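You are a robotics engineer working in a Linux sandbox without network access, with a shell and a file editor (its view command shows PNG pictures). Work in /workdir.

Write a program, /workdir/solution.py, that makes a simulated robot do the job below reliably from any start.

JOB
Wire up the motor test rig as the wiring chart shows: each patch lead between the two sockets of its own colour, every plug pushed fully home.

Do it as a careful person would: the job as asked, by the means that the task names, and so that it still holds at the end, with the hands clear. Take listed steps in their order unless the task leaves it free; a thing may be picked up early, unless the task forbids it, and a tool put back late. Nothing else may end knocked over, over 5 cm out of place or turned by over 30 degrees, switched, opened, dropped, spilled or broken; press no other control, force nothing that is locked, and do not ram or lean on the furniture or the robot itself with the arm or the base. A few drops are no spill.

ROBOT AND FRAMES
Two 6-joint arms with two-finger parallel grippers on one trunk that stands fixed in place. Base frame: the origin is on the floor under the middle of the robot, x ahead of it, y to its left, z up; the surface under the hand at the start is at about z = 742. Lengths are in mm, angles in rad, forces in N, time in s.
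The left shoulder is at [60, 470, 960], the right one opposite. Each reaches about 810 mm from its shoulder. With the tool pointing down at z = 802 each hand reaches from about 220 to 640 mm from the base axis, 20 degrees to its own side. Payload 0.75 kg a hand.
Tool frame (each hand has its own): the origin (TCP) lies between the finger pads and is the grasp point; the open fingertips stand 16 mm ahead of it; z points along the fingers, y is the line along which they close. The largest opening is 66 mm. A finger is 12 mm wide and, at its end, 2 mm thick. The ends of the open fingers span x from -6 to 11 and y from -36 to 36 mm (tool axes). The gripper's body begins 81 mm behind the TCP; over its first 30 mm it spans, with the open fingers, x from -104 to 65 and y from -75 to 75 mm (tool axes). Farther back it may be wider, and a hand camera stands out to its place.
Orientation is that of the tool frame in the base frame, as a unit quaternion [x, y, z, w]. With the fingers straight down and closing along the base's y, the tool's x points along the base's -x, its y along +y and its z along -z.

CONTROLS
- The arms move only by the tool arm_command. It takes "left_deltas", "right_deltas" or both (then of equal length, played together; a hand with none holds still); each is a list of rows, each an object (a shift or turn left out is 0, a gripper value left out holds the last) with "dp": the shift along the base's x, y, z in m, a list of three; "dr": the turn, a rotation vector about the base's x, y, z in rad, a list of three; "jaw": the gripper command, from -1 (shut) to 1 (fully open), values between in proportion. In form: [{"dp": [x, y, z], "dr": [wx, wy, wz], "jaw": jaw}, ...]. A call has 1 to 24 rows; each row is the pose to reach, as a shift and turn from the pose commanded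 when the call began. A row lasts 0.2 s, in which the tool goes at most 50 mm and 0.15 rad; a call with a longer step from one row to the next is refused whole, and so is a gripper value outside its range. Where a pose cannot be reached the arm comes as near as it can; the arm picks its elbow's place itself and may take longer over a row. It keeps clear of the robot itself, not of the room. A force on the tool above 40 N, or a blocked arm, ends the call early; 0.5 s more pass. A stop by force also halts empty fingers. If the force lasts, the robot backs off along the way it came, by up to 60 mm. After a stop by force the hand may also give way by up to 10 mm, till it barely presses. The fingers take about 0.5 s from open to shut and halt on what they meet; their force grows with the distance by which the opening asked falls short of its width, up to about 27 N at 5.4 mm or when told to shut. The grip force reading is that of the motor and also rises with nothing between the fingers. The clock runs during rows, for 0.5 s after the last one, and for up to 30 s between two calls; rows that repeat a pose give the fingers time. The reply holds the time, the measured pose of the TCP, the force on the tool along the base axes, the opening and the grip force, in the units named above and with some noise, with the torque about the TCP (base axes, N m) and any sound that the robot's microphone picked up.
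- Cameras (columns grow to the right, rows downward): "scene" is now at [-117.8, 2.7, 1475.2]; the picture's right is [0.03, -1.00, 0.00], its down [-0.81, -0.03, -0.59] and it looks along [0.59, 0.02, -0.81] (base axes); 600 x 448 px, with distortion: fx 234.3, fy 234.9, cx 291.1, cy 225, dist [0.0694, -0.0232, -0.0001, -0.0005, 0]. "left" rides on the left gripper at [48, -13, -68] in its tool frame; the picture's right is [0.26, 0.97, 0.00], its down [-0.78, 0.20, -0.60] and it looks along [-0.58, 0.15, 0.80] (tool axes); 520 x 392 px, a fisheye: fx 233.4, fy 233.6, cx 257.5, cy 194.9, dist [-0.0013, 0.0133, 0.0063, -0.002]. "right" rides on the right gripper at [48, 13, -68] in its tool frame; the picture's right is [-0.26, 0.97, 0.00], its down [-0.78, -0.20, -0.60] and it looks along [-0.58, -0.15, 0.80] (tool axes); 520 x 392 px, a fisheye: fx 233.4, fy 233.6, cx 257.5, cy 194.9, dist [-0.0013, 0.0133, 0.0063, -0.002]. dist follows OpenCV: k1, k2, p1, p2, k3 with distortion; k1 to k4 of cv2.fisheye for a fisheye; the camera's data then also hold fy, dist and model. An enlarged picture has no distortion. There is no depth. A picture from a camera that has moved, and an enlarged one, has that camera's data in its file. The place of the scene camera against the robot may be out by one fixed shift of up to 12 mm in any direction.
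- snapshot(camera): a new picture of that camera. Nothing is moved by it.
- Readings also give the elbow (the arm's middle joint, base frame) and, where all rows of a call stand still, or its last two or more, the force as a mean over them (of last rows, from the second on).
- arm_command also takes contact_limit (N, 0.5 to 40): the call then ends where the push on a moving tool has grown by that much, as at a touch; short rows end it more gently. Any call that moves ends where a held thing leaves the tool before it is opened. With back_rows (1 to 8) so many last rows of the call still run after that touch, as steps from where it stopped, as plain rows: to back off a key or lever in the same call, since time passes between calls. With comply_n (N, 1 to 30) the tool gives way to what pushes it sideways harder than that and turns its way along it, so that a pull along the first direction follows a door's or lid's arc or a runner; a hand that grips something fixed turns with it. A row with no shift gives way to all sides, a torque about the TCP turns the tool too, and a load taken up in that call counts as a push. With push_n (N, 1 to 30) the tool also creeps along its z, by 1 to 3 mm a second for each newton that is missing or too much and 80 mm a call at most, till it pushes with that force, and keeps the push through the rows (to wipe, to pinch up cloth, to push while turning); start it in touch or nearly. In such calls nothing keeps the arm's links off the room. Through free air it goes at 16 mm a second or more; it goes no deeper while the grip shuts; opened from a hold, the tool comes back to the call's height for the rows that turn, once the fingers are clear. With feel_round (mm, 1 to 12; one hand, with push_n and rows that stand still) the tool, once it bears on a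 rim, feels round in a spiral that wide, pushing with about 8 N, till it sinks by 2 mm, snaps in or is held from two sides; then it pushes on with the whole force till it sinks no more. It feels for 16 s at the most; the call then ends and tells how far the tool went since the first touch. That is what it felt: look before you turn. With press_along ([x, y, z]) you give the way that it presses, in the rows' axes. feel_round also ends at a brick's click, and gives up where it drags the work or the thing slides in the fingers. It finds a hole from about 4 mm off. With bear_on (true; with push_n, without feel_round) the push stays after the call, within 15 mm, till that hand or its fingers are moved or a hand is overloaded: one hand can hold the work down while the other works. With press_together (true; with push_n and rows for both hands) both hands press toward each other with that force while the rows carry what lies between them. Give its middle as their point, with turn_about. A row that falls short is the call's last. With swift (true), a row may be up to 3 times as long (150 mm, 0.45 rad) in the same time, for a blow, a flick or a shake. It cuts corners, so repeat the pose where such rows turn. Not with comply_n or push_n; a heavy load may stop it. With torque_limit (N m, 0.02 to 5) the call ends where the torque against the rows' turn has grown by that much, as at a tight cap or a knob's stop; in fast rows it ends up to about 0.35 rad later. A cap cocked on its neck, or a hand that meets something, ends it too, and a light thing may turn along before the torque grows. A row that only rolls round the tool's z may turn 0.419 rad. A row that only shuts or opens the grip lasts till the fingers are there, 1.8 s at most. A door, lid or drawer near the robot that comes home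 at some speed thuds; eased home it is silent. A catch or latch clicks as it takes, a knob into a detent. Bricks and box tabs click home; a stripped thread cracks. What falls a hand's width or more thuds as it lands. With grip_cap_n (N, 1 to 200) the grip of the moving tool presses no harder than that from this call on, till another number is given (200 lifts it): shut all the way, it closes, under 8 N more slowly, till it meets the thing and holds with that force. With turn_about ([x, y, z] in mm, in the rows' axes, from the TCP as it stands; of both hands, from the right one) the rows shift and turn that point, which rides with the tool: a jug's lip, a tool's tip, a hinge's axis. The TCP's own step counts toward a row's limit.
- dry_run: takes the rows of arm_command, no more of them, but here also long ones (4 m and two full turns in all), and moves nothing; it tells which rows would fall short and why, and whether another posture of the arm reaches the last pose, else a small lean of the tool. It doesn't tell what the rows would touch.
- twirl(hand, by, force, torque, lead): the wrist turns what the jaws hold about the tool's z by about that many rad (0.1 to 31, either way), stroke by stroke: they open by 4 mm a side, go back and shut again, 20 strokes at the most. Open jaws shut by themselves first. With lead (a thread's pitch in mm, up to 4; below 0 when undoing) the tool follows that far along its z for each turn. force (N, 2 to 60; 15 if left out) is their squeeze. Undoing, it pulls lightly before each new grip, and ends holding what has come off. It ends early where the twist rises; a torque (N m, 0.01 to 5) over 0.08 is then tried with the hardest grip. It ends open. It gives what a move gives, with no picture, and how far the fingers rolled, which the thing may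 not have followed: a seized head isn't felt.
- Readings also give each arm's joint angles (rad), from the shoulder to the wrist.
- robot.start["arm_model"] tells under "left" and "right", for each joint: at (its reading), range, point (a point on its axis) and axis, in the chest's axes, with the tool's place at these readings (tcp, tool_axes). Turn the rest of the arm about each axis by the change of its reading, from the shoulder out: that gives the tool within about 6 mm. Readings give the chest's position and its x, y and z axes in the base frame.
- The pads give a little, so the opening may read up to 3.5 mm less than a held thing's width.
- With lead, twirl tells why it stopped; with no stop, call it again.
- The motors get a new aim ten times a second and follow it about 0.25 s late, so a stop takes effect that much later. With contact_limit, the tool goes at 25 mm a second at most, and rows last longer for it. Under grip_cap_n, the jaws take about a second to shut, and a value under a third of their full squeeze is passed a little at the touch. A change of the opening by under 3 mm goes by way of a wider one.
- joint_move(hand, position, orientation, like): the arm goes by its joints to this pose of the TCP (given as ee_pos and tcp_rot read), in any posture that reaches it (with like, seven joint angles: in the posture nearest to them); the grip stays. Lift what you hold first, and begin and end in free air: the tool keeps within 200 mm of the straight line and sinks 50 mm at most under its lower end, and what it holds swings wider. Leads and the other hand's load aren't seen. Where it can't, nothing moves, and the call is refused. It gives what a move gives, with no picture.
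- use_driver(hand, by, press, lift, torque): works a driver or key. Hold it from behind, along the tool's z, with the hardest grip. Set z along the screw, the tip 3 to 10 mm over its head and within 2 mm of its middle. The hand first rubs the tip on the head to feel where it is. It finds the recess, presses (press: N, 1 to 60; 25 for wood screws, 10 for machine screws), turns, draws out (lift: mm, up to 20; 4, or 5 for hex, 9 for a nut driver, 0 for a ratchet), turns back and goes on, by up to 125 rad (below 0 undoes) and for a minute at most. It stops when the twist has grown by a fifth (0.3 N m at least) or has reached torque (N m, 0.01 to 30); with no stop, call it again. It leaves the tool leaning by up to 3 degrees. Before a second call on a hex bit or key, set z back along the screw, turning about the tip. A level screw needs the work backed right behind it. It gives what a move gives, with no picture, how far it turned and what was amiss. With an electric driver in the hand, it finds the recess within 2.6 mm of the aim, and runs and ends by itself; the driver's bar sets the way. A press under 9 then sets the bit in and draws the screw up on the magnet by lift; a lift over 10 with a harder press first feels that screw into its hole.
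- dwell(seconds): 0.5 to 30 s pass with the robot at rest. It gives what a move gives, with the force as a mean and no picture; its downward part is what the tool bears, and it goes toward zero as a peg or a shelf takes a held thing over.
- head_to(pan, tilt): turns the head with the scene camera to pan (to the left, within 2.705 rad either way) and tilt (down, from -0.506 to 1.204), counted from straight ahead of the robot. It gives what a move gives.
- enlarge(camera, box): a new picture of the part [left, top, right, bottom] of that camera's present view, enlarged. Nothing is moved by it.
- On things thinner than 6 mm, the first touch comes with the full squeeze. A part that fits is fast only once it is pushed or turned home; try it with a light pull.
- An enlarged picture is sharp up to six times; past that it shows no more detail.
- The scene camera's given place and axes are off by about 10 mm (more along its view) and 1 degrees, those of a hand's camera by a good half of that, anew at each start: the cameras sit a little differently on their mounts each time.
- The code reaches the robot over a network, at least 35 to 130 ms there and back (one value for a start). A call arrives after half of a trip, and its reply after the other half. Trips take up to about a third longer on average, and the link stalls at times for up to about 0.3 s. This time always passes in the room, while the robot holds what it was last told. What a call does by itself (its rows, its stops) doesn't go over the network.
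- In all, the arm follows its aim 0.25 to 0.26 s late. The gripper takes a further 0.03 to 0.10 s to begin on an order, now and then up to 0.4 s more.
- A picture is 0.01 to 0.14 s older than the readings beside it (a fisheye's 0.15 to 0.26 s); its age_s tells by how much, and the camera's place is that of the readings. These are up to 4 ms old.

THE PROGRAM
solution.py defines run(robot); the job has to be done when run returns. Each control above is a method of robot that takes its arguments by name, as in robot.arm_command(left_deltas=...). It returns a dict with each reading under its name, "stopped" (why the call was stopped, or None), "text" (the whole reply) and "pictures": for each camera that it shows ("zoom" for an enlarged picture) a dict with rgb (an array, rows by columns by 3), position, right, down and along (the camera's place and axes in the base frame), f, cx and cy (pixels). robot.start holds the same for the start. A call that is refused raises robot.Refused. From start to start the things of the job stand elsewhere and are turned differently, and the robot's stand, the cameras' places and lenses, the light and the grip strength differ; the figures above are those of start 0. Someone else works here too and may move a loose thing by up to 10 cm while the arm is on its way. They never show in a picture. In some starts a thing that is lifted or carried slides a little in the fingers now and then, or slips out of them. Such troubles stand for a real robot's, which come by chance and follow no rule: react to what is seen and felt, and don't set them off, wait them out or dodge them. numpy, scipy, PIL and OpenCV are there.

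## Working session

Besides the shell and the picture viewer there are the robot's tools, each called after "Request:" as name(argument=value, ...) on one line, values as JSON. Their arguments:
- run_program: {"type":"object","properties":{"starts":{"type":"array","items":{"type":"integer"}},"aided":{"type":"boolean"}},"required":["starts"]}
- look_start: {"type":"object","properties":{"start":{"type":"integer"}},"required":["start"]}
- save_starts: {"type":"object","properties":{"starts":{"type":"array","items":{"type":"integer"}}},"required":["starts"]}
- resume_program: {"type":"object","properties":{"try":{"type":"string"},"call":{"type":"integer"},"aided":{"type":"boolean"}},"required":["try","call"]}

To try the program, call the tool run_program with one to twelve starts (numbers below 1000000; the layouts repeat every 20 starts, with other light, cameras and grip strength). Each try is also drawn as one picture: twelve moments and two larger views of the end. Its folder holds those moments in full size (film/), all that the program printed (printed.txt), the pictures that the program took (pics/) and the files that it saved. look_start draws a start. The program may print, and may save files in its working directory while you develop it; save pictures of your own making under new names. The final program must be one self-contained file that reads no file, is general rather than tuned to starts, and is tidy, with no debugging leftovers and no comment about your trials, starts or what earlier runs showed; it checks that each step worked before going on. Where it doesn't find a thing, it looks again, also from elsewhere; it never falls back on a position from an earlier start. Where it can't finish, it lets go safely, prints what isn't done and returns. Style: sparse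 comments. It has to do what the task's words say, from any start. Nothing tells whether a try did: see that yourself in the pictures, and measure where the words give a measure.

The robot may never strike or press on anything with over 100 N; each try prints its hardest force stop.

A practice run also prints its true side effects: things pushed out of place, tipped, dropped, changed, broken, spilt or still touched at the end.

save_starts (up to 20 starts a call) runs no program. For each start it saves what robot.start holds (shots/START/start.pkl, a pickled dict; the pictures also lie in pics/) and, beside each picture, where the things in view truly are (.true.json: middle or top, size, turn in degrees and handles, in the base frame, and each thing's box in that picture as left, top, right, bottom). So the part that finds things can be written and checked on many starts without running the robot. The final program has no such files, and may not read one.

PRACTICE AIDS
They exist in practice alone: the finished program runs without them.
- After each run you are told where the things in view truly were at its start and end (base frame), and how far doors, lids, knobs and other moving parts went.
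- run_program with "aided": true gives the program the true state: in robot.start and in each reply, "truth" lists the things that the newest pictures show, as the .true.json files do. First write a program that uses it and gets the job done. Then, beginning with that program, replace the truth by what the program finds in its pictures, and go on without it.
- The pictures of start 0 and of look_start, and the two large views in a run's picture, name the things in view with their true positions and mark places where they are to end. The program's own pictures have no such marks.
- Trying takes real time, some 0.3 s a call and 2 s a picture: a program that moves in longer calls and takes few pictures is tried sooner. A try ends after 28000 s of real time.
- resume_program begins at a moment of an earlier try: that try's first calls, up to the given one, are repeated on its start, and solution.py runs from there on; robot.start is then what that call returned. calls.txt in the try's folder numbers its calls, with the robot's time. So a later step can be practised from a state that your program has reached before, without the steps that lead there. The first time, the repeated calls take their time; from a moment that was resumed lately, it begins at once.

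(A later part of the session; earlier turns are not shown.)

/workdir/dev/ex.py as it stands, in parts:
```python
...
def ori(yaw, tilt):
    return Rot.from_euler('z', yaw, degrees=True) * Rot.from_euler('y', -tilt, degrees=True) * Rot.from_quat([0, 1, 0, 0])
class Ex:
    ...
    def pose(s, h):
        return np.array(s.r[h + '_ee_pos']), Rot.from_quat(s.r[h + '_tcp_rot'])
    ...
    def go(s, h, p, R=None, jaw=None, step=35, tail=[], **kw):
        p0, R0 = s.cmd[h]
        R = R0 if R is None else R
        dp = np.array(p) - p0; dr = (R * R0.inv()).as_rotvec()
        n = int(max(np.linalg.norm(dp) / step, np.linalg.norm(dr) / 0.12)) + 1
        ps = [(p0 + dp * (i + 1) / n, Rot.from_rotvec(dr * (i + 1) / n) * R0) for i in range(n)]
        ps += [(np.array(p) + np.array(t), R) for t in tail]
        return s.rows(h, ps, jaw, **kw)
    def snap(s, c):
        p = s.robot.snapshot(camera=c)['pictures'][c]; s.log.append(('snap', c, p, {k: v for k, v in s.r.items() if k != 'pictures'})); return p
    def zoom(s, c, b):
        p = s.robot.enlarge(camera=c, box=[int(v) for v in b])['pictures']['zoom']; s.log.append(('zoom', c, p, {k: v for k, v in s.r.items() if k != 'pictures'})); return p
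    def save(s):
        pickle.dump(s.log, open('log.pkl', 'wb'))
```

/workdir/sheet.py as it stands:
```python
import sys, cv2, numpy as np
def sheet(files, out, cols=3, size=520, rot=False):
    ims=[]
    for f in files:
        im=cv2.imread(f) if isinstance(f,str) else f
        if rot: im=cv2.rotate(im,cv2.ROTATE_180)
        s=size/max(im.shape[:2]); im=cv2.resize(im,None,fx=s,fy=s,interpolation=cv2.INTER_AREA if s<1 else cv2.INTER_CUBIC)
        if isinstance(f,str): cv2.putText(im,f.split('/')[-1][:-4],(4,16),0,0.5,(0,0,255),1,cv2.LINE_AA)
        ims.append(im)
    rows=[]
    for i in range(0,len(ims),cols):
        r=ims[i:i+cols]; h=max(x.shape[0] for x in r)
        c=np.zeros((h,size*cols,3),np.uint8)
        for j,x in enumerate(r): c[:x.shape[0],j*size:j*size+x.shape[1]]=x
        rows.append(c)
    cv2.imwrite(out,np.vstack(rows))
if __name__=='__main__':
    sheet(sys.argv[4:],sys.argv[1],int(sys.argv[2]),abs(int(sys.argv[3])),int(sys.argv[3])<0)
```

```bash
cd /workdir; cut -c1-120 runs/003_start0/printed.txt | head -50;  P=runs/003_start0/pics; ls $P | grep zoom.png; python3 sheet.py view/b.png 2 700 $P/*zoom.png
```

```text
 left t 2.8 cmd [330. 480. 950.] err [ 0.2 -1.1  5.5] [-0.6   0.29 -0.48] F [3.6, -1.1, 1.2] gap 65.9 0.1 
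 right t 4.9 cmd [ 330. -480.  950.] err [0.4 1.9 3.3] [0.65 0.18 0.26] F [4.0, -0.1, 0.8] gap 65.9 0.2 
 left t 8.1 cmd [440. 130. 850.] err [-2.9  4.9  0.4] [ 0.26  0.04 -0.65] F [-4.2, 3.4, 0.6] gap 65.9 0.2 
 left t 9.1 cmd [470. 130. 800.] err [-6.   4.7  0.7] [ 0.35  0.29 -0.51] F [-3.5, 4.0, 2.5] gap 65.9 0.0 
hold left t 11.4 cmd [470. 130. 800.] err [-5.2  3.8  0.4] [ 0.24  0.18 -0.53] F [-2.4, 4.3, 2.6] gap 65.9 0.0 
ax0 left t 12.2 cmd [471. 130. 800.] err [-5.5  3.   1. ] [ 0.15  0.15 -0.67] F [-3.6, 3.4, 1.0] gap 65.9 0.1 
ax0 left t 12.9 cmd [472. 130. 800.] err [-6.1  2.7  0.6] [ 0.15  0.15 -0.67] F [-4.7, 4.2, 1.4] gap 65.9 0.2 
ax0 left t 13.7 cmd [473. 130. 800.] err [-5.   1.5  0.8] [-0.01  0.04 -0.47] F [-5.3, 4.6, 2.1] gap 65.9 0.1 
ax0 left t 14.5 cmd [474. 130. 800.] err [-5.1  2.2  0.6] [-0.04  0.04 -0.36] F [-4.1, 4.7, 1.3] gap 65.9 0.0 
ax0 left t 15.3 cmd [475. 130. 800.] err [-5.4  1.7  0.5] [-0.01  0.04 -0.47] F [-4.5, 4.8, 2.1] gap 65.9 0.1 
ax0 left t 16.0 cmd [476. 130. 800.] err [-5.9  2.4  0.3] [ 0.07  0.04 -0.34] F [-4.5, 5.5, 1.7] gap 65.9 0.0 
ax0 left t 16.8 cmd [475. 130. 800.] err [-4.6  2.1 -0.1] [ 0.07  0.04 -0.34] F [-5.3, 3.7, 1.8] gap 65.9 0.1 
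ax0 left t 17.6 cmd [474. 130. 800.] err [-3.5  2.1  0. ] [ 0.07  0.04 -0.34] F [-2.3, 1.5, 1.0] gap 65.9 0.0 
ax0 left t 18.4 cmd [473. 130. 800.] err [-2.5  2.1 -0.1] [ 0.07  0.04 -0.34] F [-0.4, -1.0, 0.7] gap 65.9 0.2 
ax0 left t 19.1 cmd [472. 130. 800.] err [-1.5  2.2 -0.1] [ 0.07  0.04 -0.34] F [0.7, -0.7, 1.3] gap 65.9 0.1 
ax0 left t 19.9 cmd [471. 130. 800.] err [-1.   2.8 -1. ] [ 0.05  0.04 -0.22] F [3.9, -1.9, -0.3] gap 65.9 0.0 
ax0 left t 20.7 cmd [470. 130. 800.] err [-0.6  3.  -1.9] [ 0.16  0.04 -0.2 ] F [1.5, -1.7, -0.1] gap 65.9 0.1 
ax0 left t 21.4 cmd [469. 130. 800.] err [-0.5  3.2 -2.3] [ 0.16  0.18 -0.2 ] F [4.3, -3.3, -0.6] gap 65.9 0.0 
ax0 left t 22.2 cmd [468. 130. 800.] err [-0.8  2.9 -2.9] [ 0.16  0.18 -0.2 ] F [3.6, -3.2, -1.0] gap 65.9 0.0 
ax0 left t 23.0 cmd [467. 130. 800.] err [-0.8  3.6 -4.2] [ 0.39  0.29 -0.15] F [4.0, -2.7, -1.1] gap 65.9 0.0 
ax0 left t 23.8 cmd [466. 130. 800.] err [-1.7  4.8 -6.1] [ 0.52  0.51 -0.24] F [4.7, -4.6, -2.0] gap 65.9 0.1 
ax0 left t 24.6 cmd [465. 130. 800.] err [-1.4  3.9 -6. ] [ 0.52  0.51 -0.24] F [3.5, -3.8, -1.5] gap 65.9 0.0 
ax0 left t 25.3 cmd [464. 130. 800.] err [-2.   5.6 -7.6] [ 0.63  0.51 -0.21] F [4.8, -4.6, -3.2] gap 65.9 0.0 
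ax0 left t 26.1 cmd [470. 130. 800.] err [-7.2  3.7 -6. ] [ 0.57  0.63 -0.46] F [-1.4, 2.3, -0.6] gap 65.9 0.0 
ax1 left t 26.9 cmd [470. 131. 800.] err [-6.5  2.2 -5.2] [ 0.43  0.51 -0.37] F [-0.3, -0.4, -0.6] gap 65.9 0.0 
ax1 left t 27.6 cmd [470. 132. 800.] err [-5.8  1.7 -5.4] [ 0.41  0.4  -0.26] F [1.4, -2.5, -1.5] gap 65.9 0.0 
ax1 left t 28.4 cmd [470. 133. 800.] err [-5.1  1.5 -5.4] [ 0.41  0.4  -0.26] F [2.0, -2.2, -0.6] gap 65.9 0.0 
ax1 left t 29.2 cmd [470. 134. 800.] err [-4.6  0.8 -5.2] [ 0.3   0.4  -0.29] F [2.9, -4.8, -2.8] gap 65.9 0.1 
ax1 left t 30.1 cmd [470. 135. 800.] err [-4.2  0.4 -5.3] [ 0.41  0.4  -0.26] F [3.8, -3.8, -2.4] gap 65.9 0.0 
ax1 left t 30.8 cmd [470. 136. 800.] err [-5.3  1.3 -7.7] [ 0.44  0.63 -0.37] F [4.5, -4.6, -2.1] gap 65.9 0.0 
ax1 left t 31.6 cmd [470. 135. 800.] err [-5.3  2.4 -7.6] [ 0.44  0.63 -0.37] F [2.8, -2.9, -2.9] gap 65.9 0.0 
ax1 left t 32.4 cmd [470. 134. 800.] err [-5.3  3.6 -7.5] [ 0.44  0.63 -0.37] F [1.0, -2.3, -2.5] gap 65.9 0.2 
ax1 left t 33.1 cmd [470. 133. 800.] err [-5.3  4.9 -7.2] [ 0.55  0.63 -0.35] F [0.1, 0.2, -1.2] gap 65.9 0.1 
ax1 left t 33.9 cmd [470. 132. 800.] err [-5.1  6.  -6.7] [ 0.63  0.63 -0.21] F [-1.8, 2.4, -0.6] gap 65.9 0.0 
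ax1 left t 34.7 cmd [470. 131. 800.] err [-4.4  5.8 -5.6] [ 0.52  0.51 -0.24] F [-2.6, 2.6, -0.5] gap 65.9 0.1 
ax1 left t 35.5 cmd [470. 130. 800.] err [-3.3  6.5 -4.4] [ 0.39  0.4  -0.15] F [-2.9, 3.3, 0.0] gap 65.9 0.0 
ax1 left t 36.2 cmd [470. 129. 800.] err [-3.5  6.8 -3.9] [ 0.39  0.4  -0.15] F [-2.7, 2.8, -0.8] gap 65.9 0.1 
ax1 left t 37.0 cmd [470. 128. 800.] err [-2.5  6.5 -2.4] [ 0.25  0.29 -0.06] F [-3.3, 3.4, 0.1] gap 65.9 0.1 
ax1 left t 37.8 cmd [470. 127. 800.] err [-1.8  5.9 -1.2] [0.22 0.04 0.05] F [-3.6, 4.6, -0.4] gap 65.9 0.0 
ax1 left t 38.6 cmd [470. 126. 800.] err [-2.4  6.5 -1. ] [ 0.25  0.18 -0.06] F [-4.2, 3.7, 1.5] gap 65.9 0.0 
ax1 left t 39.3 cmd [470. 125. 800.] err [-2.9  5.6 -0.3] [ 0.27  0.04 -0.17] F [-3.8, 4.5, 0.8] gap 65.9 0.0 
ax1 left t 40.1 cmd [470. 124. 800.] err [-2.1  5.4  0.6] [ 0.14  0.04 -0.09] F [-4.1, 4.7, 1.5] gap 65.9 0.0 
ax1 left t 40.9 cmd [470. 130. 800.] err [-3.8 -0.1 -2.2] [ 0.1   0.18 -0.45] F [2.1, -3.3, 0.1] gap 65.9 0.0 
ax2 left t 41.6 cmd [470. 130. 801.] err [-3.8  0.6 -3.5] [ 0.07  0.18 -0.34] F [3.0, -3.1, -0.9] gap 65.9 0.1 
ax2 left t 42.4 cmd [470. 130. 802.] err [-3.8  0.8 -4.6] [ 0.07  0.18 -0.34] F [2.8, -3.2, -2.2] gap 65.9 0.0 
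ax2 left t 43.2 cmd [470. 130. 803.] err [-3.9  1.  -5.6] [ 0.21  0.29 -0.42] F [2.5, -3.0, -1.3] gap 65.9 0.1 
ax2 left t 44.0 cmd [470. 130. 804.] err [-4.1  1.  -6.7] [ 0.35  0.29 -0.51] F [3.6, -3.6, -1.8] gap 65.9 0.1 
ax2 left t 44.7 cmd [470. 130. 805.] err [-4.7  2.  -7.8] [ 0.43  0.4  -0.37] F [1.8, -3.6, -2.7] gap 65.9 0.0 
ax2 left t 45.5 cmd [470. 130. 806.] err [-5.2  2.5 -9. ] [ 0.68  0.63 -0.44] F [2.2, -2.7, -3.4] gap 65.9 0.0 
ax2 left t 46.3 cmd [470. 130. 805.] err [-5.1  2.4 -7.9] [ 0.68  0.63 -0.44] F [3.5, -4.6, -2.7] gap 65.9 0.1 
004_zoom.png
005_zoom.png
006_zoom.png
007_zoom.png
```

View /workdir/view/b.png

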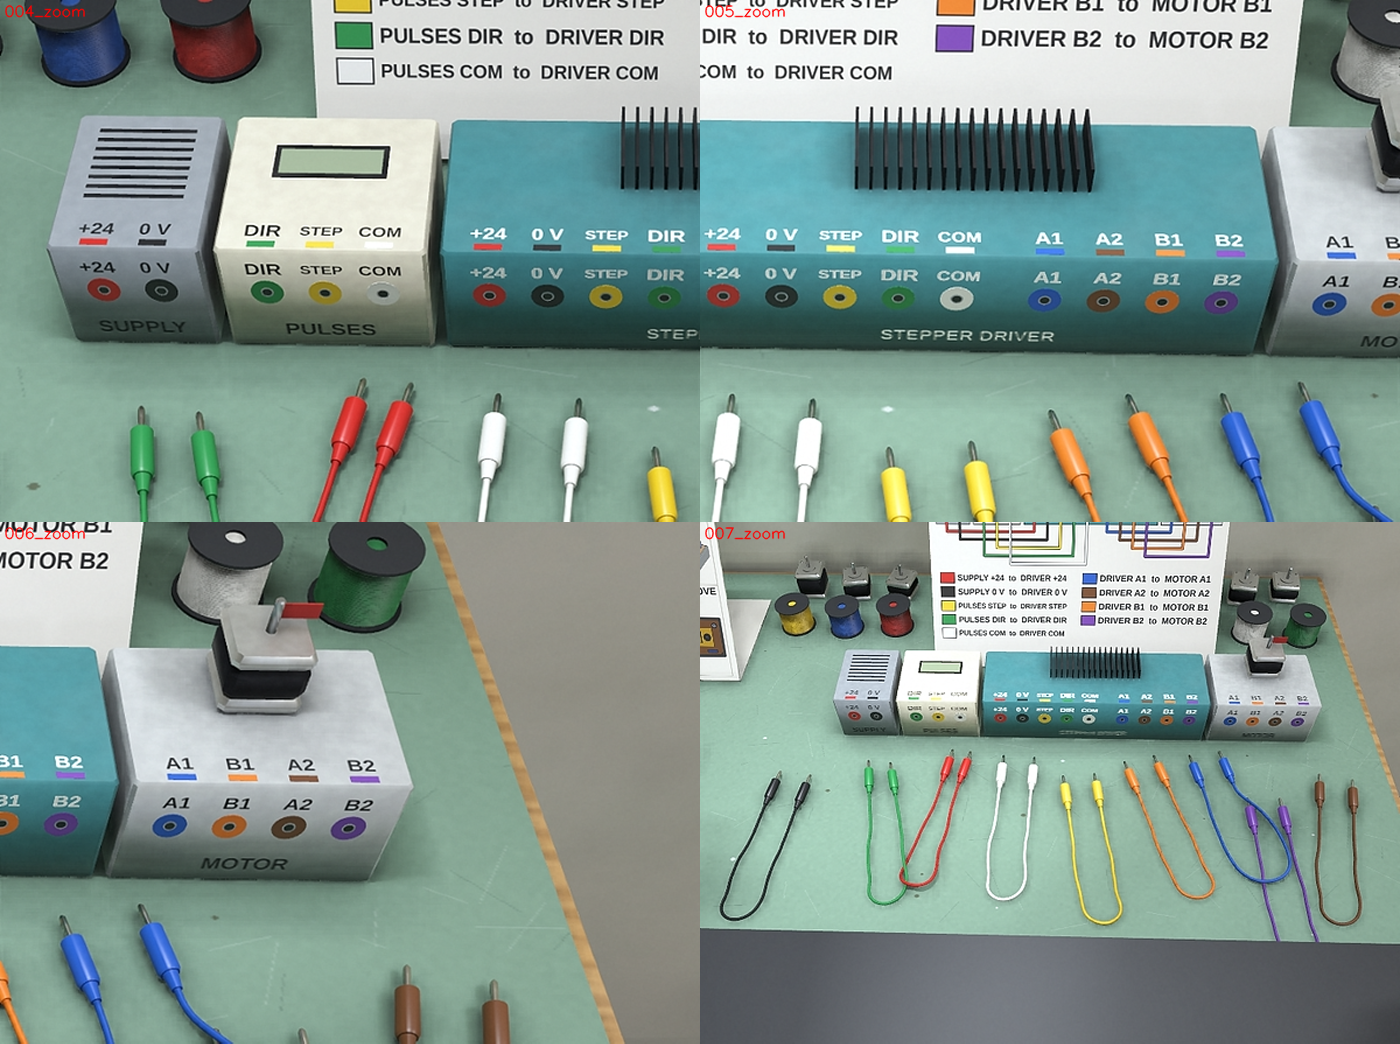

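```bash
cd /workdir; cat > dev/kin.py <<'EOF'
import numpy as np
from scipy.spatial.transform import Rotation as Rot
J=[0,1,3,4,5,6]
class Kin:
    def __init__(s, start, h):
        m=start['arm_model'][h]; c=np.array([0,0,960.])
        s.q0=np.array(m['at'])[J]; s.pt=np.array(m['point'])[J]+c; s.ax=np.array(m['axis'])[J]; s.ax/=np.linalg.norm(s.ax,axis=1)[:,None]
        s.tcp=np.array(m['tcp'])+c; s.R=Rot.from_matrix(np.array(m['tool_axes']).T).as_matrix()
    def fk(s,q,jac=False):
        R=np.eye(3); t=np.zeros(3); A=[];P=[]
        for i in range(6):
            A.append(R@s.ax[i]); P.append(R@s.pt[i]+t)
            Ri=Rot.from_rotvec(s.ax[i]*(q[i]-s.q0[i])).as_matrix()
            t=t+R@(s.pt[i]-Ri@s.pt[i]); R=R@Ri
        p=R@s.tcp+t; Rt=R@s.R
        if jac: return p,Rt,np.array([np.r_[np.cross(a,p-o),a] for a,o in zip(A,P)]).T
        return p,Rt
    def ik(s,p,R,q):
        q=np.array(q,float)
        for _ in range(20):
            p1,R1,Jm=s.fk(q,True)
            e=np.r_[p-p1,Rot.from_matrix(R@R1.T).as_rotvec()]
            d=np.linalg.solve(Jm,e); q+=d*min(1,0.5/np.abs(d).max())
            if np.abs(d).max()<1e-7: break
        return q
EOF
cat > dev/a1.py <<'EOF'
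import sys,pickle; sys.path.insert(0,'dev')
from kin import *
import matplotlib
EOF
python3 -c "import matplotlib" ; cat > dev/a1.py <<'EOF'
import sys,pickle; sys.path.insert(0,'dev')
from kin import *
np.set_printoptions(precision=1, suppress=True, linewidth=200)
st=pickle.load(open('shots/0/start.pkl','rb')); L=pickle.load(open('runs/003_start0/log.pkl','rb'))
K=Kin(st,'left'); qp=None
for e in L:
    if e[0]!='move' or e[1]!='left': continue
    r=e[4]; q=np.array(r['left_joint angles'])[J]
    p,R=K.fk(q)
    qm=K.ik(np.array(r['left_ee_pos']),Rot.from_quat(r['left_tcp_rot']).as_matrix(),q)
    qc=K.ik(e[2],Rot.from_quat(e[3]).as_matrix(),q)
    if qp is None: qp=q
    print(r['clock'],'fkerr',p-r['left_ee_pos'],' moved',np.round((q-qp)*1000).astype(int),' cmd-q',(qc-q)*1000)
    qp=q
EOF
python3 dev/a1.py
```

```text
2.8 fkerr [0.2 0.3 0.3]  moved [0 0 0 0 0 0]  cmd-q [  9.3   5.9  18.1 -23.6 -29.   27.6]
8.1 fkerr [0.2 0.1 0.1]  moved [ 915  986 -799 -541    5 1260]  cmd-q [  3.   16.6 -27.4   4.4  11.4   7.1]
9.1 fkerr [ 0.1  0.  -0. ]  moved [-44 147 -72 -23 -78   2]  cmd-q [ -1.1  19.4 -33.1   0.8   7.1   4. ]
11.4 fkerr [ 0.2 -0.2 -0.2]  moved [ 0  3 -3 -2 -4  0]  cmd-q [ -1.1  16.4 -30.1   2.8  11.1   4. ]
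12.2 fkerr [ 0.5 -0.4  0.4]  moved [ 0  0 -4  0  0  0]  cmd-q [ -2.6  18.3 -29.7   4.3  12.    0.9]
12.9 fkerr [ 0.1 -0.1  0. ]  moved [ 0  2 -1  0  0  0]  cmd-q [ -4.1  18.2 -32.4   5.7  13.   -2.1]
13.7 fkerr [0.4 0.2 0.3]  moved [ -2   5 -11   2   4  -2]  cmd-q [ -3.7  15.  -25.    5.2  10.   -3.2]
14.5 fkerr [-0.4 -0.2  0.4]  moved [-1  0  0  2  0 -2]  cmd-q [ -4.2  16.9 -28.7   4.7  11.   -4.3]
15.3 fkerr [-0.7 -0.  -0.8]  moved [ 0  4 -3  0  0 -1]  cmd-q [ -5.7  14.8 -29.4   6.2  12.   -6.3]
16.0 fkerr [-0.1 -0.4  0. ]  moved [-2  0 -2  0  0 -2]  cmd-q [ -5.2  16.7 -31.1   7.6  13.   -7.4]
16.8 fkerr [-0.1 -0.4  0.4]  moved [ 0  1 -2  1  1  0]  cmd-q [ -3.7  13.8 -25.4   5.2  11.   -4.3]
17.6 fkerr [ 0.  -0.7 -0.1]  moved [ 0  2 -2  0  0  0]  cmd-q [ -2.2   9.9 -19.7   3.7  10.   -1.3]
18.4 fkerr [ 0.  -0.7 -0. ]  moved [0 0 0 0 0 0]  cmd-q [ -0.7   8.  -16.    2.2   9.    1.8]
19.1 fkerr [ 0.  -0.8 -0. ]  moved [0 0 0 0 0 0]  cmd-q [  0.9   6.2 -12.4   0.7   8.    4.9]
19.9 fkerr [-0.6  0.2 -0.7]  moved [ 0  0  6 -3 -1  5]  cmd-q [  2.4   4.3 -14.7   2.3   8.    2.9]
20.7 fkerr [-0.2  0.2 -0.1]  moved [0 0 1 0 0 2]  cmd-q [  3.9   2.4 -12.1   0.8   7.1   4. ]
21.4 fkerr [-0.7 -0.  -0.8]  moved [ 2  0  4 -2 -2  3]  cmd-q [  3.5   0.6 -12.5   1.3   8.1   4.1]
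22.2 fkerr [0.2 0.3 0.4]  moved [ 1 -2  2 -2  0  2]  cmd-q [  4.    0.8 -10.9   1.9   7.1   5.2]
23.0 fkerr [-0.5 -0.2  0.3]  moved [ 2  0  5 -1 -2  4]  cmd-q [  3.5  -1.1 -12.3   1.4   8.2   4.2]
23.8 fkerr [-0.   0.1  0.3]  moved [ 0  0  7 -2 -2  5]  cmd-q [  5.1  -2.9 -15.7   1.9   9.3   2.3]
24.6 fkerr [0.  0.2 0.2]  moved [2 0 0 0 0 2]  cmd-q [  4.6  -4.7 -12.1   0.5   8.4   3.4]
25.3 fkerr [-0.3 -0.4  0. ]  moved [ 2  0  7 -4 -1  3]  cmd-q [  4.2  -6.5 -15.6   3.    8.5   3.5]
26.1 fkerr [-0.6  0.1 -0.4]  moved [ 0  0 -5  6  1 -9]  cmd-q [ -5.1   4.4 -32.1   5.8  13.1  -6. ]
26.9 fkerr [-0.3 -0.5 -0.1]  moved [ 0  0 -4  0  0  0]  cmd-q [ -6.6   2.5 -24.3   5.1  10.9  -6.2]
27.6 fkerr [-0.2 -0.4  0.2]  moved [-2  0  0  0 -1  0]  cmd-q [ -6.    0.6 -20.5   4.4   9.7  -6.4]
28.4 fkerr [-0.2 -0.4  0.2]  moved [-2  0  0  0  0 -1]  cmd-q [ -5.5  -1.3 -16.8   3.6   7.5  -5.6]
29.2 fkerr [-0.3 -0.1 -0.5]  moved [-2  0  2  0 -4  0]  cmd-q [ -5.   -3.2 -15.    2.9   9.3  -5.9]
30.1 fkerr [-0.2 -0.4  0.1]  moved [-1 -1  0  0  0 -2]  cmd-q [ -5.5  -4.1 -11.3   2.2   7.1  -4.1]
30.8 fkerr [-0.1 -0.2  0.6]  moved [-2  0  7  0 -3  0]  cmd-q [ -5.   -6.  -14.6   1.5   8.   -4.4]
31.6 fkerr [-0.3 -0.   0.2]  moved [0 0 1 0 0 0]  cmd-q [ -3.5  -4.1 -19.3   2.2  10.1  -4.1]
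32.4 fkerr [-0.3 -0.2  0.1]  moved [0 0 0 0 0 0]  cmd-q [ -2.   -2.2 -23.    2.9  12.3  -3.9]
33.1 fkerr [-0.4 -0.3 -0.2]  moved [0 0 0 0 1 0]  cmd-q [ -0.5  -0.3 -26.8   3.6  13.5  -3.6]
33.9 fkerr [-0.6  0.  -0.6]  moved [ 0  0 -1  0  4  0]  cmd-q [  1.    1.6 -29.5   4.4  11.7  -3.4]
34.7 fkerr [-0.2  0.3 -0.3]  moved [ 0  0 -5  0  2  0]  cmd-q [  2.4   3.5 -28.3   5.1  11.9  -3.2]
35.5 fkerr [-0.3 -0.3 -0.3]  moved [ 0  0 -4  0  1  0]  cmd-q [  3.9   5.4 -28.1   5.8  13.1  -3. ]
36.2 fkerr [-0.4 -0.6 -0.3]  moved [ 2  0 -2  0  2  0]  cmd-q [  3.4   7.4 -29.9   6.5  13.3  -2.8]
37.0 fkerr [-0.5  0.1 -0.5]  moved [ 0  0 -5  1  4  0]  cmd-q [  4.8   9.3 -28.7   6.2  11.5  -2.6]
37.8 fkerr [-0.6  0.1 -0.4]  moved [ 1  0 -5  2  1  0]  cmd-q [  5.3  11.3 -27.5   5.   12.7  -2.4]
38.6 fkerr [-0.3 -0.5 -0. ]  moved [ 2  0 -2  0  2  0]  cmd-q [  4.8  13.2 -29.4   5.7  12.9  -2.2]
39.3 fkerr [-0.   0.5  0. ]  moved [ 2  0 -3  0  4  0]  cmd-q [  4.2  15.2 -30.2   6.4  11.1  -2. ]
40.1 fkerr [-0.5 -0.1 -0.6]  moved [ 2  3 -7  2  3  0]  cmd-q [  3.7  14.2 -27.1   5.1  10.3  -1.9]
40.9 fkerr [ 0.3 -0.6  0.3]  moved [  0   0   8  -2 -12  -2]  cmd-q [ -5.1   2.4 -12.1   2.8   9.1  -1. ]
41.6 fkerr [-0.2 -0.8  0. ]  moved [0 0 2 0 0 0]  cmd-q [ -5.1   0.4 -14.3   4.1  11.   -2.7]
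42.4 fkerr [-0.7 -0.5 -0.5]  moved [0 0 2 0 0 0]  cmd-q [ -5.1  -1.6 -16.6   5.5  13.   -4.4]
43.2 fkerr [-0.1  0.5 -0.5]  moved [-2  0  0  0  2  0]  cmd-q [ -3.1  -3.5 -16.8   6.8  13.   -6.1]
44.0 fkerr [0.  0.4 0.5]  moved [ 0 -2  0  2  1 -2]  cmd-q [ -3.1  -3.5 -17.1   6.1  13.9  -5.8]
44.7 fkerr [0.4 0.1 0.5]  moved [ 0  0  0  0  4 -1]  cmd-q [ -3.1  -5.5 -17.4   7.4  11.9  -6.5]
45.5 fkerr [0.3 0.  0.4]  moved [ 0  0  0  3  3 -4]  cmd-q [ -3.1  -7.5 -17.7   5.7  10.9  -4.2]
46.3 fkerr [0.2 0.1 0.3]  moved [0 0 0 0 0 0]  cmd-q [ -3.1  -5.5 -17.4   4.4   8.9  -2.5]
47.0 fkerr [0.2 0.1 0.3]  moved [ 0  0  0  0 -1  0]  cmd-q [ -3.1  -3.5 -17.1   3.1   7.9  -0.8]
47.8 fkerr [ 0.2 -0.   0.2]  moved [ 0  0  0  0 -2  0]  cmd-q [ -3.1  -1.5 -16.8   1.8   8.    0.9]
48.6 fkerr [0.  0.1 0.3]  moved [ 0  0  0 -1  0  0]  cmd-q [ -3.1   0.4 -16.6   1.5   6.    2.6]
49.4 fkerr [-0.  -0.2  0.2]  moved [ 0  0  0  0 -2  0]  cmd-q [ -3.1   2.4 -16.3   0.1   6.    4.3]
50.1 fkerr [-0.1  0.6 -0.3]  moved [ 0  0  2 -4 -5  2]  cmd-q [ -3.1   4.4 -18.1   2.8   9.1   4. ]
50.9 fkerr [-0.2  0.5 -0.3]  moved [0 0 0 0 0 0]  cmd-q [ -3.1   6.5 -17.9   1.5   7.1   5.7]
51.7 fkerr [-0.1  0.6 -0.2]  moved [ 0  0  0 -2 -2  2]  cmd-q [ -3.1   8.5 -17.6   2.1   7.1   5.5]
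52.5 fkerr [-0.2  0.3 -0.2]  moved [ 0  0  0  0 -2  1]  cmd-q [ -3.1  10.5 -17.4   0.8   7.2   6.2]
53.2 fkerr [-0.4  0.1 -0.4]  moved [ 0  0  0 -1 -3  2]  cmd-q [ -3.1  12.5 -17.2   0.4   8.3   5.9]
54.0 fkerr [-0.3 -0.2 -0.3]  moved [ 0  0  0 -2 -2  4]  cmd-q [ -3.1  14.5 -17.1   1.    8.3   3.7]
54.8 fkerr [-0.2  0.   0.2]  moved [ 0  0  0 -2  0  0]  cmd-q [ -3.1  16.6 -16.9   1.7   6.4   5.4]
55.5 fkerr [-0.1 -0.4  0.4]  moved [0 0 0 4 5 1]  cmd-q [ -3.1   4.4 -18.1   5.8  13.1  -6. ]
56.3 fkerr [0.1 0.5 0.3]  moved [-32  23 -56  28  20 -59]  cmd-q [ -0.9  19.9 -37.6   7.2  14.4  -7.8]
58.5 fkerr [ 0.3 -0.3  0.4]  moved [ 30 -17  54 -27 -18  54]  cmd-q [ -1.1  -1.6 -16.1   4.8  11.1  -1. ]
59.2 fkerr [0.1 0.  0.3]  moved [-30 -28  66 -10 -38  -3]  cmd-q [ -1.4 -10.9  -9.    0.5   6.2  -3.4]
61.4 fkerr [ 0.2 -0.2  0.6]  moved [ 30  12 -54  10  38   3]  cmd-q [ -1.1  14.4 -28.1   4.8  11.1  -1. ]
62.2 fkerr [-0.2 -0.1 -0.1]  moved [  0 -14  -7  23  39 -30]  cmd-q [ -1.1 -10.4 -28.    7.5  12.4  -4.6]
64.4 fkerr [ 0.2 -0.5  0.5]  moved [  0  16  -2 -23 -39  30]  cmd-q [ -1.1  12.4 -19.1   4.8  11.1  -1. ]
65.1 fkerr [ 0.  -0.1 -0. ]  moved [ 26  36 -63   9  39   2]  cmd-q [  1.4  16.6 -34.9  10.2  17.1  -0.1]
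67.3 fkerr [-0.6 -0.  -0. ]  moved [-26 -19  60  -9 -37  -2]  cmd-q [ -1.1  -4.6 -16.1   4.8   9.1  -1. ]
68.1 fkerr [-0.5 -0.1 -0.5]  moved [  0   4   3 -15 -23  19]  cmd-q [ -1.1  15.9 -17.1   3.4   9.    1. ]
70.3 fkerr [0.4 0.1 0.4]  moved [ -2  -7   0  17  23 -21]  cmd-q [  0.9  -1.6 -19.1   2.8   9.1   1. ]Traceback (most recent call last):
  File "<string>", line 1, in <module>
    import matplotlib
ModuleNotFoundError: No module named 'matplotlib'
```

```bash
cd /workdir; cat > dev/cam.py <<'EOF'
import numpy as np
from scipy.spatial.transform import Rotation as Rot
from scipy.optimize import least_squares
def axes(p):
    return Rot.from_matrix(np.array([p['right'],p['down'],p['along']]).T).as_matrix()
def proj_c(p,c):
    d=p.get('dist'); m=p.get('model')
    if m=='fisheye':
        r=np.hypot(c[...,0],c[...,1])+1e-9; t=np.arctan2(r,c[...,2]); k=t*(1+d[0]*t**2+d[1]*t**4+d[2]*t**6+d[3]*t**8)/r
        x,y=c[...,0]*k,c[...,1]*k
    else:
        x,y=c[...,0]/c[...,2],c[...,1]/c[...,2]
        if d is not None:
            r2=x*x+y*y; k=1+d[0]*r2+d[1]*r2*r2+d[4]*r2**3
            x,y=x*k+2*d[2]*x*y+d[3]*(r2+2*x*x),y*k+d[2]*(r2+2*y*y)+2*d[3]*x*y
    return np.stack([p['f']*x+p['cx'],p.get('fy',p['f'])*y+p['cy']],-1)
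def plug_corners(t):
    a=np.radians(t['yaw']+90); ax=np.array([np.cos(a),np.sin(a),0]); s=np.array([-ax[1],ax[0],0]); u=np.array([0,0,1.])
    c=np.array(t['centre'],float); c[2]=747.5
    return np.array([c+i*28*ax+j*5.5*s+k*5.5*u for i in(-1,1) for j in(-1,1) for k in(-1,1)])
def true_pose(p,things):
    H,W=p['rgb'].shape[:2]
    T=[t for t in things if t['name'].endswith('plug') and 'box' in t and t['tilt']==90 and t['centre'][2]==748 and t['box'][0]>2 and t['box'][1]>2 and t['box'][2]<W-2 and t['box'][3]<H-2]
    if len(T)<4: return None
    C=np.array([plug_corners(t) for t in T]); B=np.array([t['box'] for t in T]); R0=axes(p); p0=np.array(p['position'])
    def f(x):
        R=Rot.from_rotvec(x[3:]).as_matrix()@R0
        uv=proj_c(p,(C-p0-x[:3])@R)
        return (np.concatenate([uv.min(1),uv.max(1)],1)-B).ravel()
    r=least_squares(f,np.zeros(6),loss='soft_l1')
    return r.x,np.sqrt(np.mean(r.fun**2)),len(T)
EOF
cat > dev/a2.py <<'EOF'
import sys,pickle,json; sys.path.insert(0,'dev')
from cam import *
np.set_printoptions(precision=1, suppress=True, linewidth=200)
for s in range(20):
    st=pickle.load(open(f'shots/{s}/start.pkl','rb')); out=''
    for c in ['scene','left','right']:
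        r=true_pose(st['pictures'][c],json.load(open(f'shots/{s}/pics/000_{c}.true.json'))['things'])
        out+=f' | {c} '+(f'{r[0][:3]} {np.degrees(r[0][3:])} {r[1]:.2f} {r[2]}' if r else '-')
    print(s,out)
EOF
python3 dev/a2.py
```

```text
0  | scene [-130.8   36.8  -89.7] [-0.5 -9.7 -1.5] 0.76 10 | left [-41.7   4.8  -7.6] [-0.6 -6.5 -2.5] 2.57 10 | right [-32.4  -0.2 -35.1] [ 5.6 -5.   1.1] 1.65 9
1  | scene [-81.3  14.1 -82.9] [-0.4 -8.9  0.2] 1.00 10 | left [-31.9  16.6  -1.8] [-2.3 -4.8 -3.8] 0.94 10 | right [-31.5  -1.4  -5. ] [-0.1 -1.3  0. ] 1.26 10
2  | scene [-72.4  18.3 -30.3] [-0.8 -4.  -0.8] 1.12 9 | left [-10.1   6.9  -3.4] [ 1.2 -1.3 -1. ] 2.94 8 | right [-27.6  11.3 -39.9] [-2.4 -9.2 -0.5] 3.89 6
3  | scene [-66.2  -5.8 -83.3] [ 0.5 -6.4  1. ] 1.01 9 | left [-58.3   2.3 -18.9] [ -0.7 -10.5  -5.9] 1.71 9 | right [ -1.   -4.3 -20.5] [-0.9 -1.2  4.9] 2.17 7
4  | scene [-79.7  38.7 -43.3] [-1.  -4.6 -1.6] 0.85 10 | left [-38.4  28.3  -4.9] [-6.6 -1.7 -3.8] 1.62 7 | right [-65.6   6.2 -28.8] [ -2.3 -11.7   0.2] 3.62 10
5  | scene [-81.8  32.4 -60.4] [-1.9 -6.1 -1.4] 0.94 10 | left [-55.2  -6.1 -14.5] [-2.5 -6.5 -0. ] 1.33 10 | right [-24.6  -0.6 -48. ] [ -1.9 -11.3   3.1] 6.40 7
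6  | scene [-46.2  26.7 -41.2] [-2.2 -5.4 -1.4] 1.18 10 | left [-41.6  13.7 -25.6] [-4.1 -4.1  3. ] 2.19 9 | right [-56.1  11.4 -23.4] [ -2.7 -10.3  -1.9] 4.02 9
7  | scene [-74.1  38.5 -71.8] [-3.3 -7.  -1.7] 1.02 9 | left [-38.4  27.4 -22.3] [-4.2 -7.   0.1] 2.74 7 | right [-16.    1.2  -2.8] [-1.   0.3 -0.2] 1.41 8
8  | scene [-121.    32.   -94.5] [-2.4 -9.2 -0.7] 1.11 8 | left [-41.3  26.2 -38. ] [-2.6 -9.5 -0.8] 6.54 7 | right [ -54.7   -8.5 -131.1] [  4.5 -19.7   2.3] 2.27 6
9  | scene [-54.9   1.6 -39.2] [-1.4 -4.1  0.3] 1.15 10 | left [-23.   -3.1   9.6] [ 0.4 -0.3  1. ] 2.36 10 | right [-46.8  -1.1 -55.2] [ 3.  -8.7  0.6] 3.96 9
10  | scene [-25.7  17.1 -22.1] [-0.1 -0.6 -0.3] 0.93 10 | left [-33.1  24.5  -0.7] [-4.8 -0.6  0. ] 2.50 9 | right [-66.8  24.3   9.7] [-1.9 -7.5 -2.6] 5.49 7
11  | scene [-124.9   98.2  -37.6] [-4.  -7.7 -3.5] 0.74 10 | left [-55.4   5.4 -14.9] [-0.6 -7.  -3.6] 2.83 10 | right [-37.5  -3.3 -73.5] [  2.5 -14.4   0.5] 2.91 8
12  | scene [-74.9  39.7 -34.8] [-2.3 -4.8 -2.6] 0.94 10 | left [-56.8   1.7 -30.3] [ 0.2 -7.3 -2.7] 1.76 8 | right [-42.6  17.   10.1] [-5.3 -7.4  0.2] 3.30 7
13  | scene [-44.8  51.  -36.3] [-2.7 -3.3 -1.4] 0.90 10 | left [-13.9   0.2   4.5] [-1.8 -0.6 -1.1] 1.91 10 | right [127.  -23.7 -64.2] [ 5.5 20.8 -1.8] 4.13 6
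14  | scene [-91.8  25.7 -75.9] [-2.5 -7.4 -0.9] 0.97 10 | left [-53.6  12.3 -36.1] [  2.8 -12.   -2.2] 2.48 10 | right [-70.   10.3 -27.6] [-0.2 -8.8 -1.1] 1.84 10
15  | scene [-32.6  74.5 -18.5] [-3.2 -2.2 -1.8] 0.83 10 | left [-40.2  13.9  -5.5] [ 0.2 -5.5  3.7] 2.08 10 | right [-25.7  -6.1 -35. ] [ 3.8 -5.5  1.9] 2.43 9
16  | scene [-136.5   50.2 -115. ] [ -2.3 -11.1  -1. ] 0.98 10 | left [-105.5   29.2  -57. ] [ -5.5 -14.8   0.6] 0.77 8 | right [-48.1   9.8  -9.7] [-1.3 -7.  -0.4] 0.93 8
17  | scene [-139.6   28.1  -95.2] [-1.  -9.6 -0.9] 0.69 10 | left [-104.1    0.2  -41.2] [ -1.1 -15.7   3.5] 1.11 9 | right [-97.8  19.8 -28.5] [  0.4 -12.8  -4.4] 1.91 10
18  | scene [-63.9  68.6 -30.5] [-2.1 -3.3 -1.4] 1.04 10 | left [-36.3  12.2 -13.7] [-2.6 -4.4 -1.3] 1.94 10 | right [-58.8   0.5 -63.8] [  4.2 -13.9  -2.9] 2.60 8
19  | scene [-88.1  57.7 -15.3] [-2.5 -5.7 -0.7] 0.73 10 | left [-59.9  19.8 -38.4] [ -0.7 -13.2  -1.9] 1.74 9 | right [-47.8  16.5   4.8] [ 0.3 -3.7 -0.9] 1.98 10
```

```bash
cd /workdir; cat > solution.py <<'EOF'
import sys; sys.path.insert(0, '/workdir/dev')
from ex import *
def run(robot):
    e = Ex(robot)
    h='left'
    e.go('right', [330, -480, 950], ori(0, 25))
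    e.go(h, [420, 67, 830], ori(0, 25), jaw=-1)
    e.go(h, [420, 67, 830], jaw=-1)
    e.zoom(h, [200, 120, 300, 220])
    e.go(h, [430, 65, 790], jaw=-0.3)
    e.go(h, [443, 64, 775])
    e.snap(h); e.zoom(h, [170, 60, 330, 220])
    r=e.go(h, [446, 64, 745], contact_limit=6, step=6)
    print(r['text'])
    e.snap(h); e.zoom(h, [170, 60, 330, 220])
    r=robot.arm_command(left_deltas=[dict(dp=[0,0,0.002])]+[dict(dp=[0,0,0.002],jaw=-1)]*4); e.r=r
    print(r['text'])
    e.snap(h); e.zoom(h, [170, 60, 330, 220])
    e.cmd[h]=e.pose(h)
    e.go(h, e.cmd[h][0]+[0,0,60])
    e.snap(h); e.zoom(h, [170, 60, 330, 220]); e.zoom(h, [200, 110, 300, 210])
    e.go(h, [480,110,815])
    e.snap(h); e.zoom(h, [130, 60, 370, 300])
    e.go(h, [480,110,800])
    e.snap(h); e.zoom(h, [170, 90, 330, 250])
    e.zoom('scene', [230, 160, 320, 227])
    e.save()
EOF
```

```text
(no output)
```

Request:
run_program(starts=[0], aided=true)

```text
start 0: the program ran to its end; ended at 14 s after 25 calls; force stops 0; side effects: tr white lead a is still touched; picture: runs/004_start0/film.png
truly, at the start (base frame, mm): red patch lead middle [354.0, 150.0, 746.0]; red plug middle [465.0, 140.0, 748.0], turned -100.0 degrees; red plug middle [463.0, 117.0, 748.0], turned -102.0 degrees; black patch lead middle [308.0, 363.0, 744.0]; black plug middle [423.0, 370.0, 748.0], turned -97.0 degrees; black plug middle [417.0, 328.0, 748.0], turned -97.0 degrees; yellow patch lead middle [313.0, -54.0, 744.0]; yellow plug middle [422.0, -19.0, 748.0], turned -83.0 degrees; yellow plug middle [427.0, -61.0, 748.0], turned -83.0 degrees; green patch lead middle [333.0, 207.0, 745.0]; green plug middle [444.0, 245.0, 748.0], turned -80.0 degrees; green plug middle [441.0,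 212.0, 748.0], turned -75.0 degrees; white patch lead middle [342.0, 52.0, 744.0]; white plug middle [456.0, 67.0, 748.0], turned -93.0 degrees; white plug middle [453.0, 25.0, 748.0], turned -93.0 degrees; blue patch lead middle [361.0, -247.0, 748.0]
truly, at the end (base frame, mm): red patch lead middle [354.0, 150.0, 746.0]; red plug middle [465.0, 140.0, 748.0], turned -100.0 degrees; red plug middle [463.0, 117.0, 748.0], turned -102.0 degrees; black patch lead middle [308.0, 363.0, 744.0]; black plug middle [423.0, 370.0, 748.0], turned -97.0 degrees; black plug middle [417.0, 328.0, 748.0], turned -97.0 degrees; yellow patch lead middle [313.0, -54.0, 744.0]; yellow plug middle [422.0, -19.0, 748.0], turned -83.0 degrees; yellow plug middle [427.0, -61.0, 748.0], turned -83.0 degrees; green patch lead middle [333.0, 207.0, 745.0]; green plug middle [444.0, 245.0, 748.0], turned -80.0 degrees; green plug middle [441.0, 212.0, 748.0], turned -75.0 degrees; white patch lead middle [375.0, 97.0, 759.0]; white plug middle [500.0, 100.0, 796.0], turned -95.0 degrees; white plug middle [455.0, 21.0, 748.0], turned -107.0 degrees; blue patch lead middle [361.0, -247.0, 748.0]
-0.14] F [-3.4, 4.0, 1.7] gap 23.0 0.1 
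 left t 8.4 cmd [446.  64. 745.] err [-6.8  3.3 15. ] [ 0.15  0.04 -0.67] F [-1.5, 2.2, 2.6] gap 22.8 0.1 stopped in row 6 (left hand): the force on the tool changed by as much as was asked; the commanded pose now lies on the row's line, as far along as the tool got
clock: 8.4
left_ee_pos: [439.2, 67.3, 760.0]
left_tcp_rot: [0.006, 0.976, 0.0, 0.216]
left_wrist_force: [-1.5, 2.2, 2.6]
left_ft_torque: [-0.1, -0.04, -0.13]
left_finger_gap: 22.8
left_gripper_force: 0.1
left_joint angles: [0.939, 0.817, 0.0, 1.401, -0.534, 0.728, 1.295]
left_elbow: [213.0, 260.9, 1122.2]
right_ee_pos: [329.2, -478.4, 953.0]
right_tcp_rot: [-0.001, 0.977, 0.007, 0.214]
right_wrist_force: [0.9, -0.2, 0.3]
right_ft_torque: [0.01, 0.09, 0.0]
right_finger_gap: 65.9
right_gripper_force: 0.1
right_joint angles: [-0.058, -0.494, 0.0, 2.47, 0.054, 0.738, -0.093]
right_elbow: [-30.0, -465.2, 1252.1]
left joints allow a turn about the tool's z of: [4.363, -1.745]
chest position: [-0.1, 0.1, 959.9]
chest axes: [[1.0, 0.0, 0.0001], [0.0, 1.0, 0.0], [-0.0001, 0.0, 1.0]]
head pan, tilt: [0.031, 0.941]
stopped in row 6 (left hand): the force on the tool changed by as much as was asked; the commanded pose now lies on the row's line, as far along as the tool got
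clock: 10.3
left_ee_pos: [439.0, 68.2, 760.1]
left_tcp_rot: [0.004, 0.977, 0.002, 0.215]
left_wrist_force: [-1.1, 0.3, -0.3]
left_mean force: [-1.38, 1.12, 0.16]
left_ft_torque: [0.07, -0.04, 0.05]
left_finger_gap: 9.9
left_gripper_force: 27.4
left_joint angles: [0.937, 0.817, 0.0, 1.4, -0.532, 0.733, 1.293]
left_elbow: [213.0, 260.9, 1122.2]
right_ee_pos: [329.2, -478.3, 953.0]
right_tcp_rot: [0.0, 0.977, 0.006, 0.214]
right_wrist_force: [1.0, 0.6, 0.2]
right_mean force: [1.47, -0.56, 0.39]
right_ft_torque: [0.02, 0.08, -0.03]
right_finger_gap: 65.9
right_gripper_force: 0.1
right_joint angles: [-0.058, -0.494, 0.0, 2.47, 0.054, 0.738, -0.093]
right_elbow: [-30.0, -465.2, 1252.1]
left joints allow a turn about the tool's z of: [4.363, -1.745]
chest position: [-0.0, 0.1, 959.9]
chest axes: [[1.0, 0.0, 0.0], [0.0, 1.0, 0.0], [0.0, 0.0, 1.0]]
head pan, tilt: [0.031, 0.941]
 left t 11.5 cmd [439.   68.2 820.1] err [ -0.7   0.8 -10.8] [ 0.75  0.47 -0.19] F [0.0, -0.3, -3.3] gap 9.9 26.6 
 left t 12.7 cmd [480. 110. 815.] err [-0.7 -5.3 -5.9] [ 0.19  0.45 -0.31] F [5.0, -6.1, -2.4] gap 10.1 27.1 
 left t 13.6 cmd [480. 110. 800.] err [ 2.4 -6.1  8.3] [-0.74 -0.36 -0.4 ] F [0.9, 0.3, 1.9] gap 10.1 26.7
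```

```bash
cd /workdir; P=runs/004_start0/pics; python3 sheet.py view/a.png 4 -420 $(ls $P/*zoom.png | head -8) $(ls $P/*left.png | tail -4)
```

```text
(no output)
```

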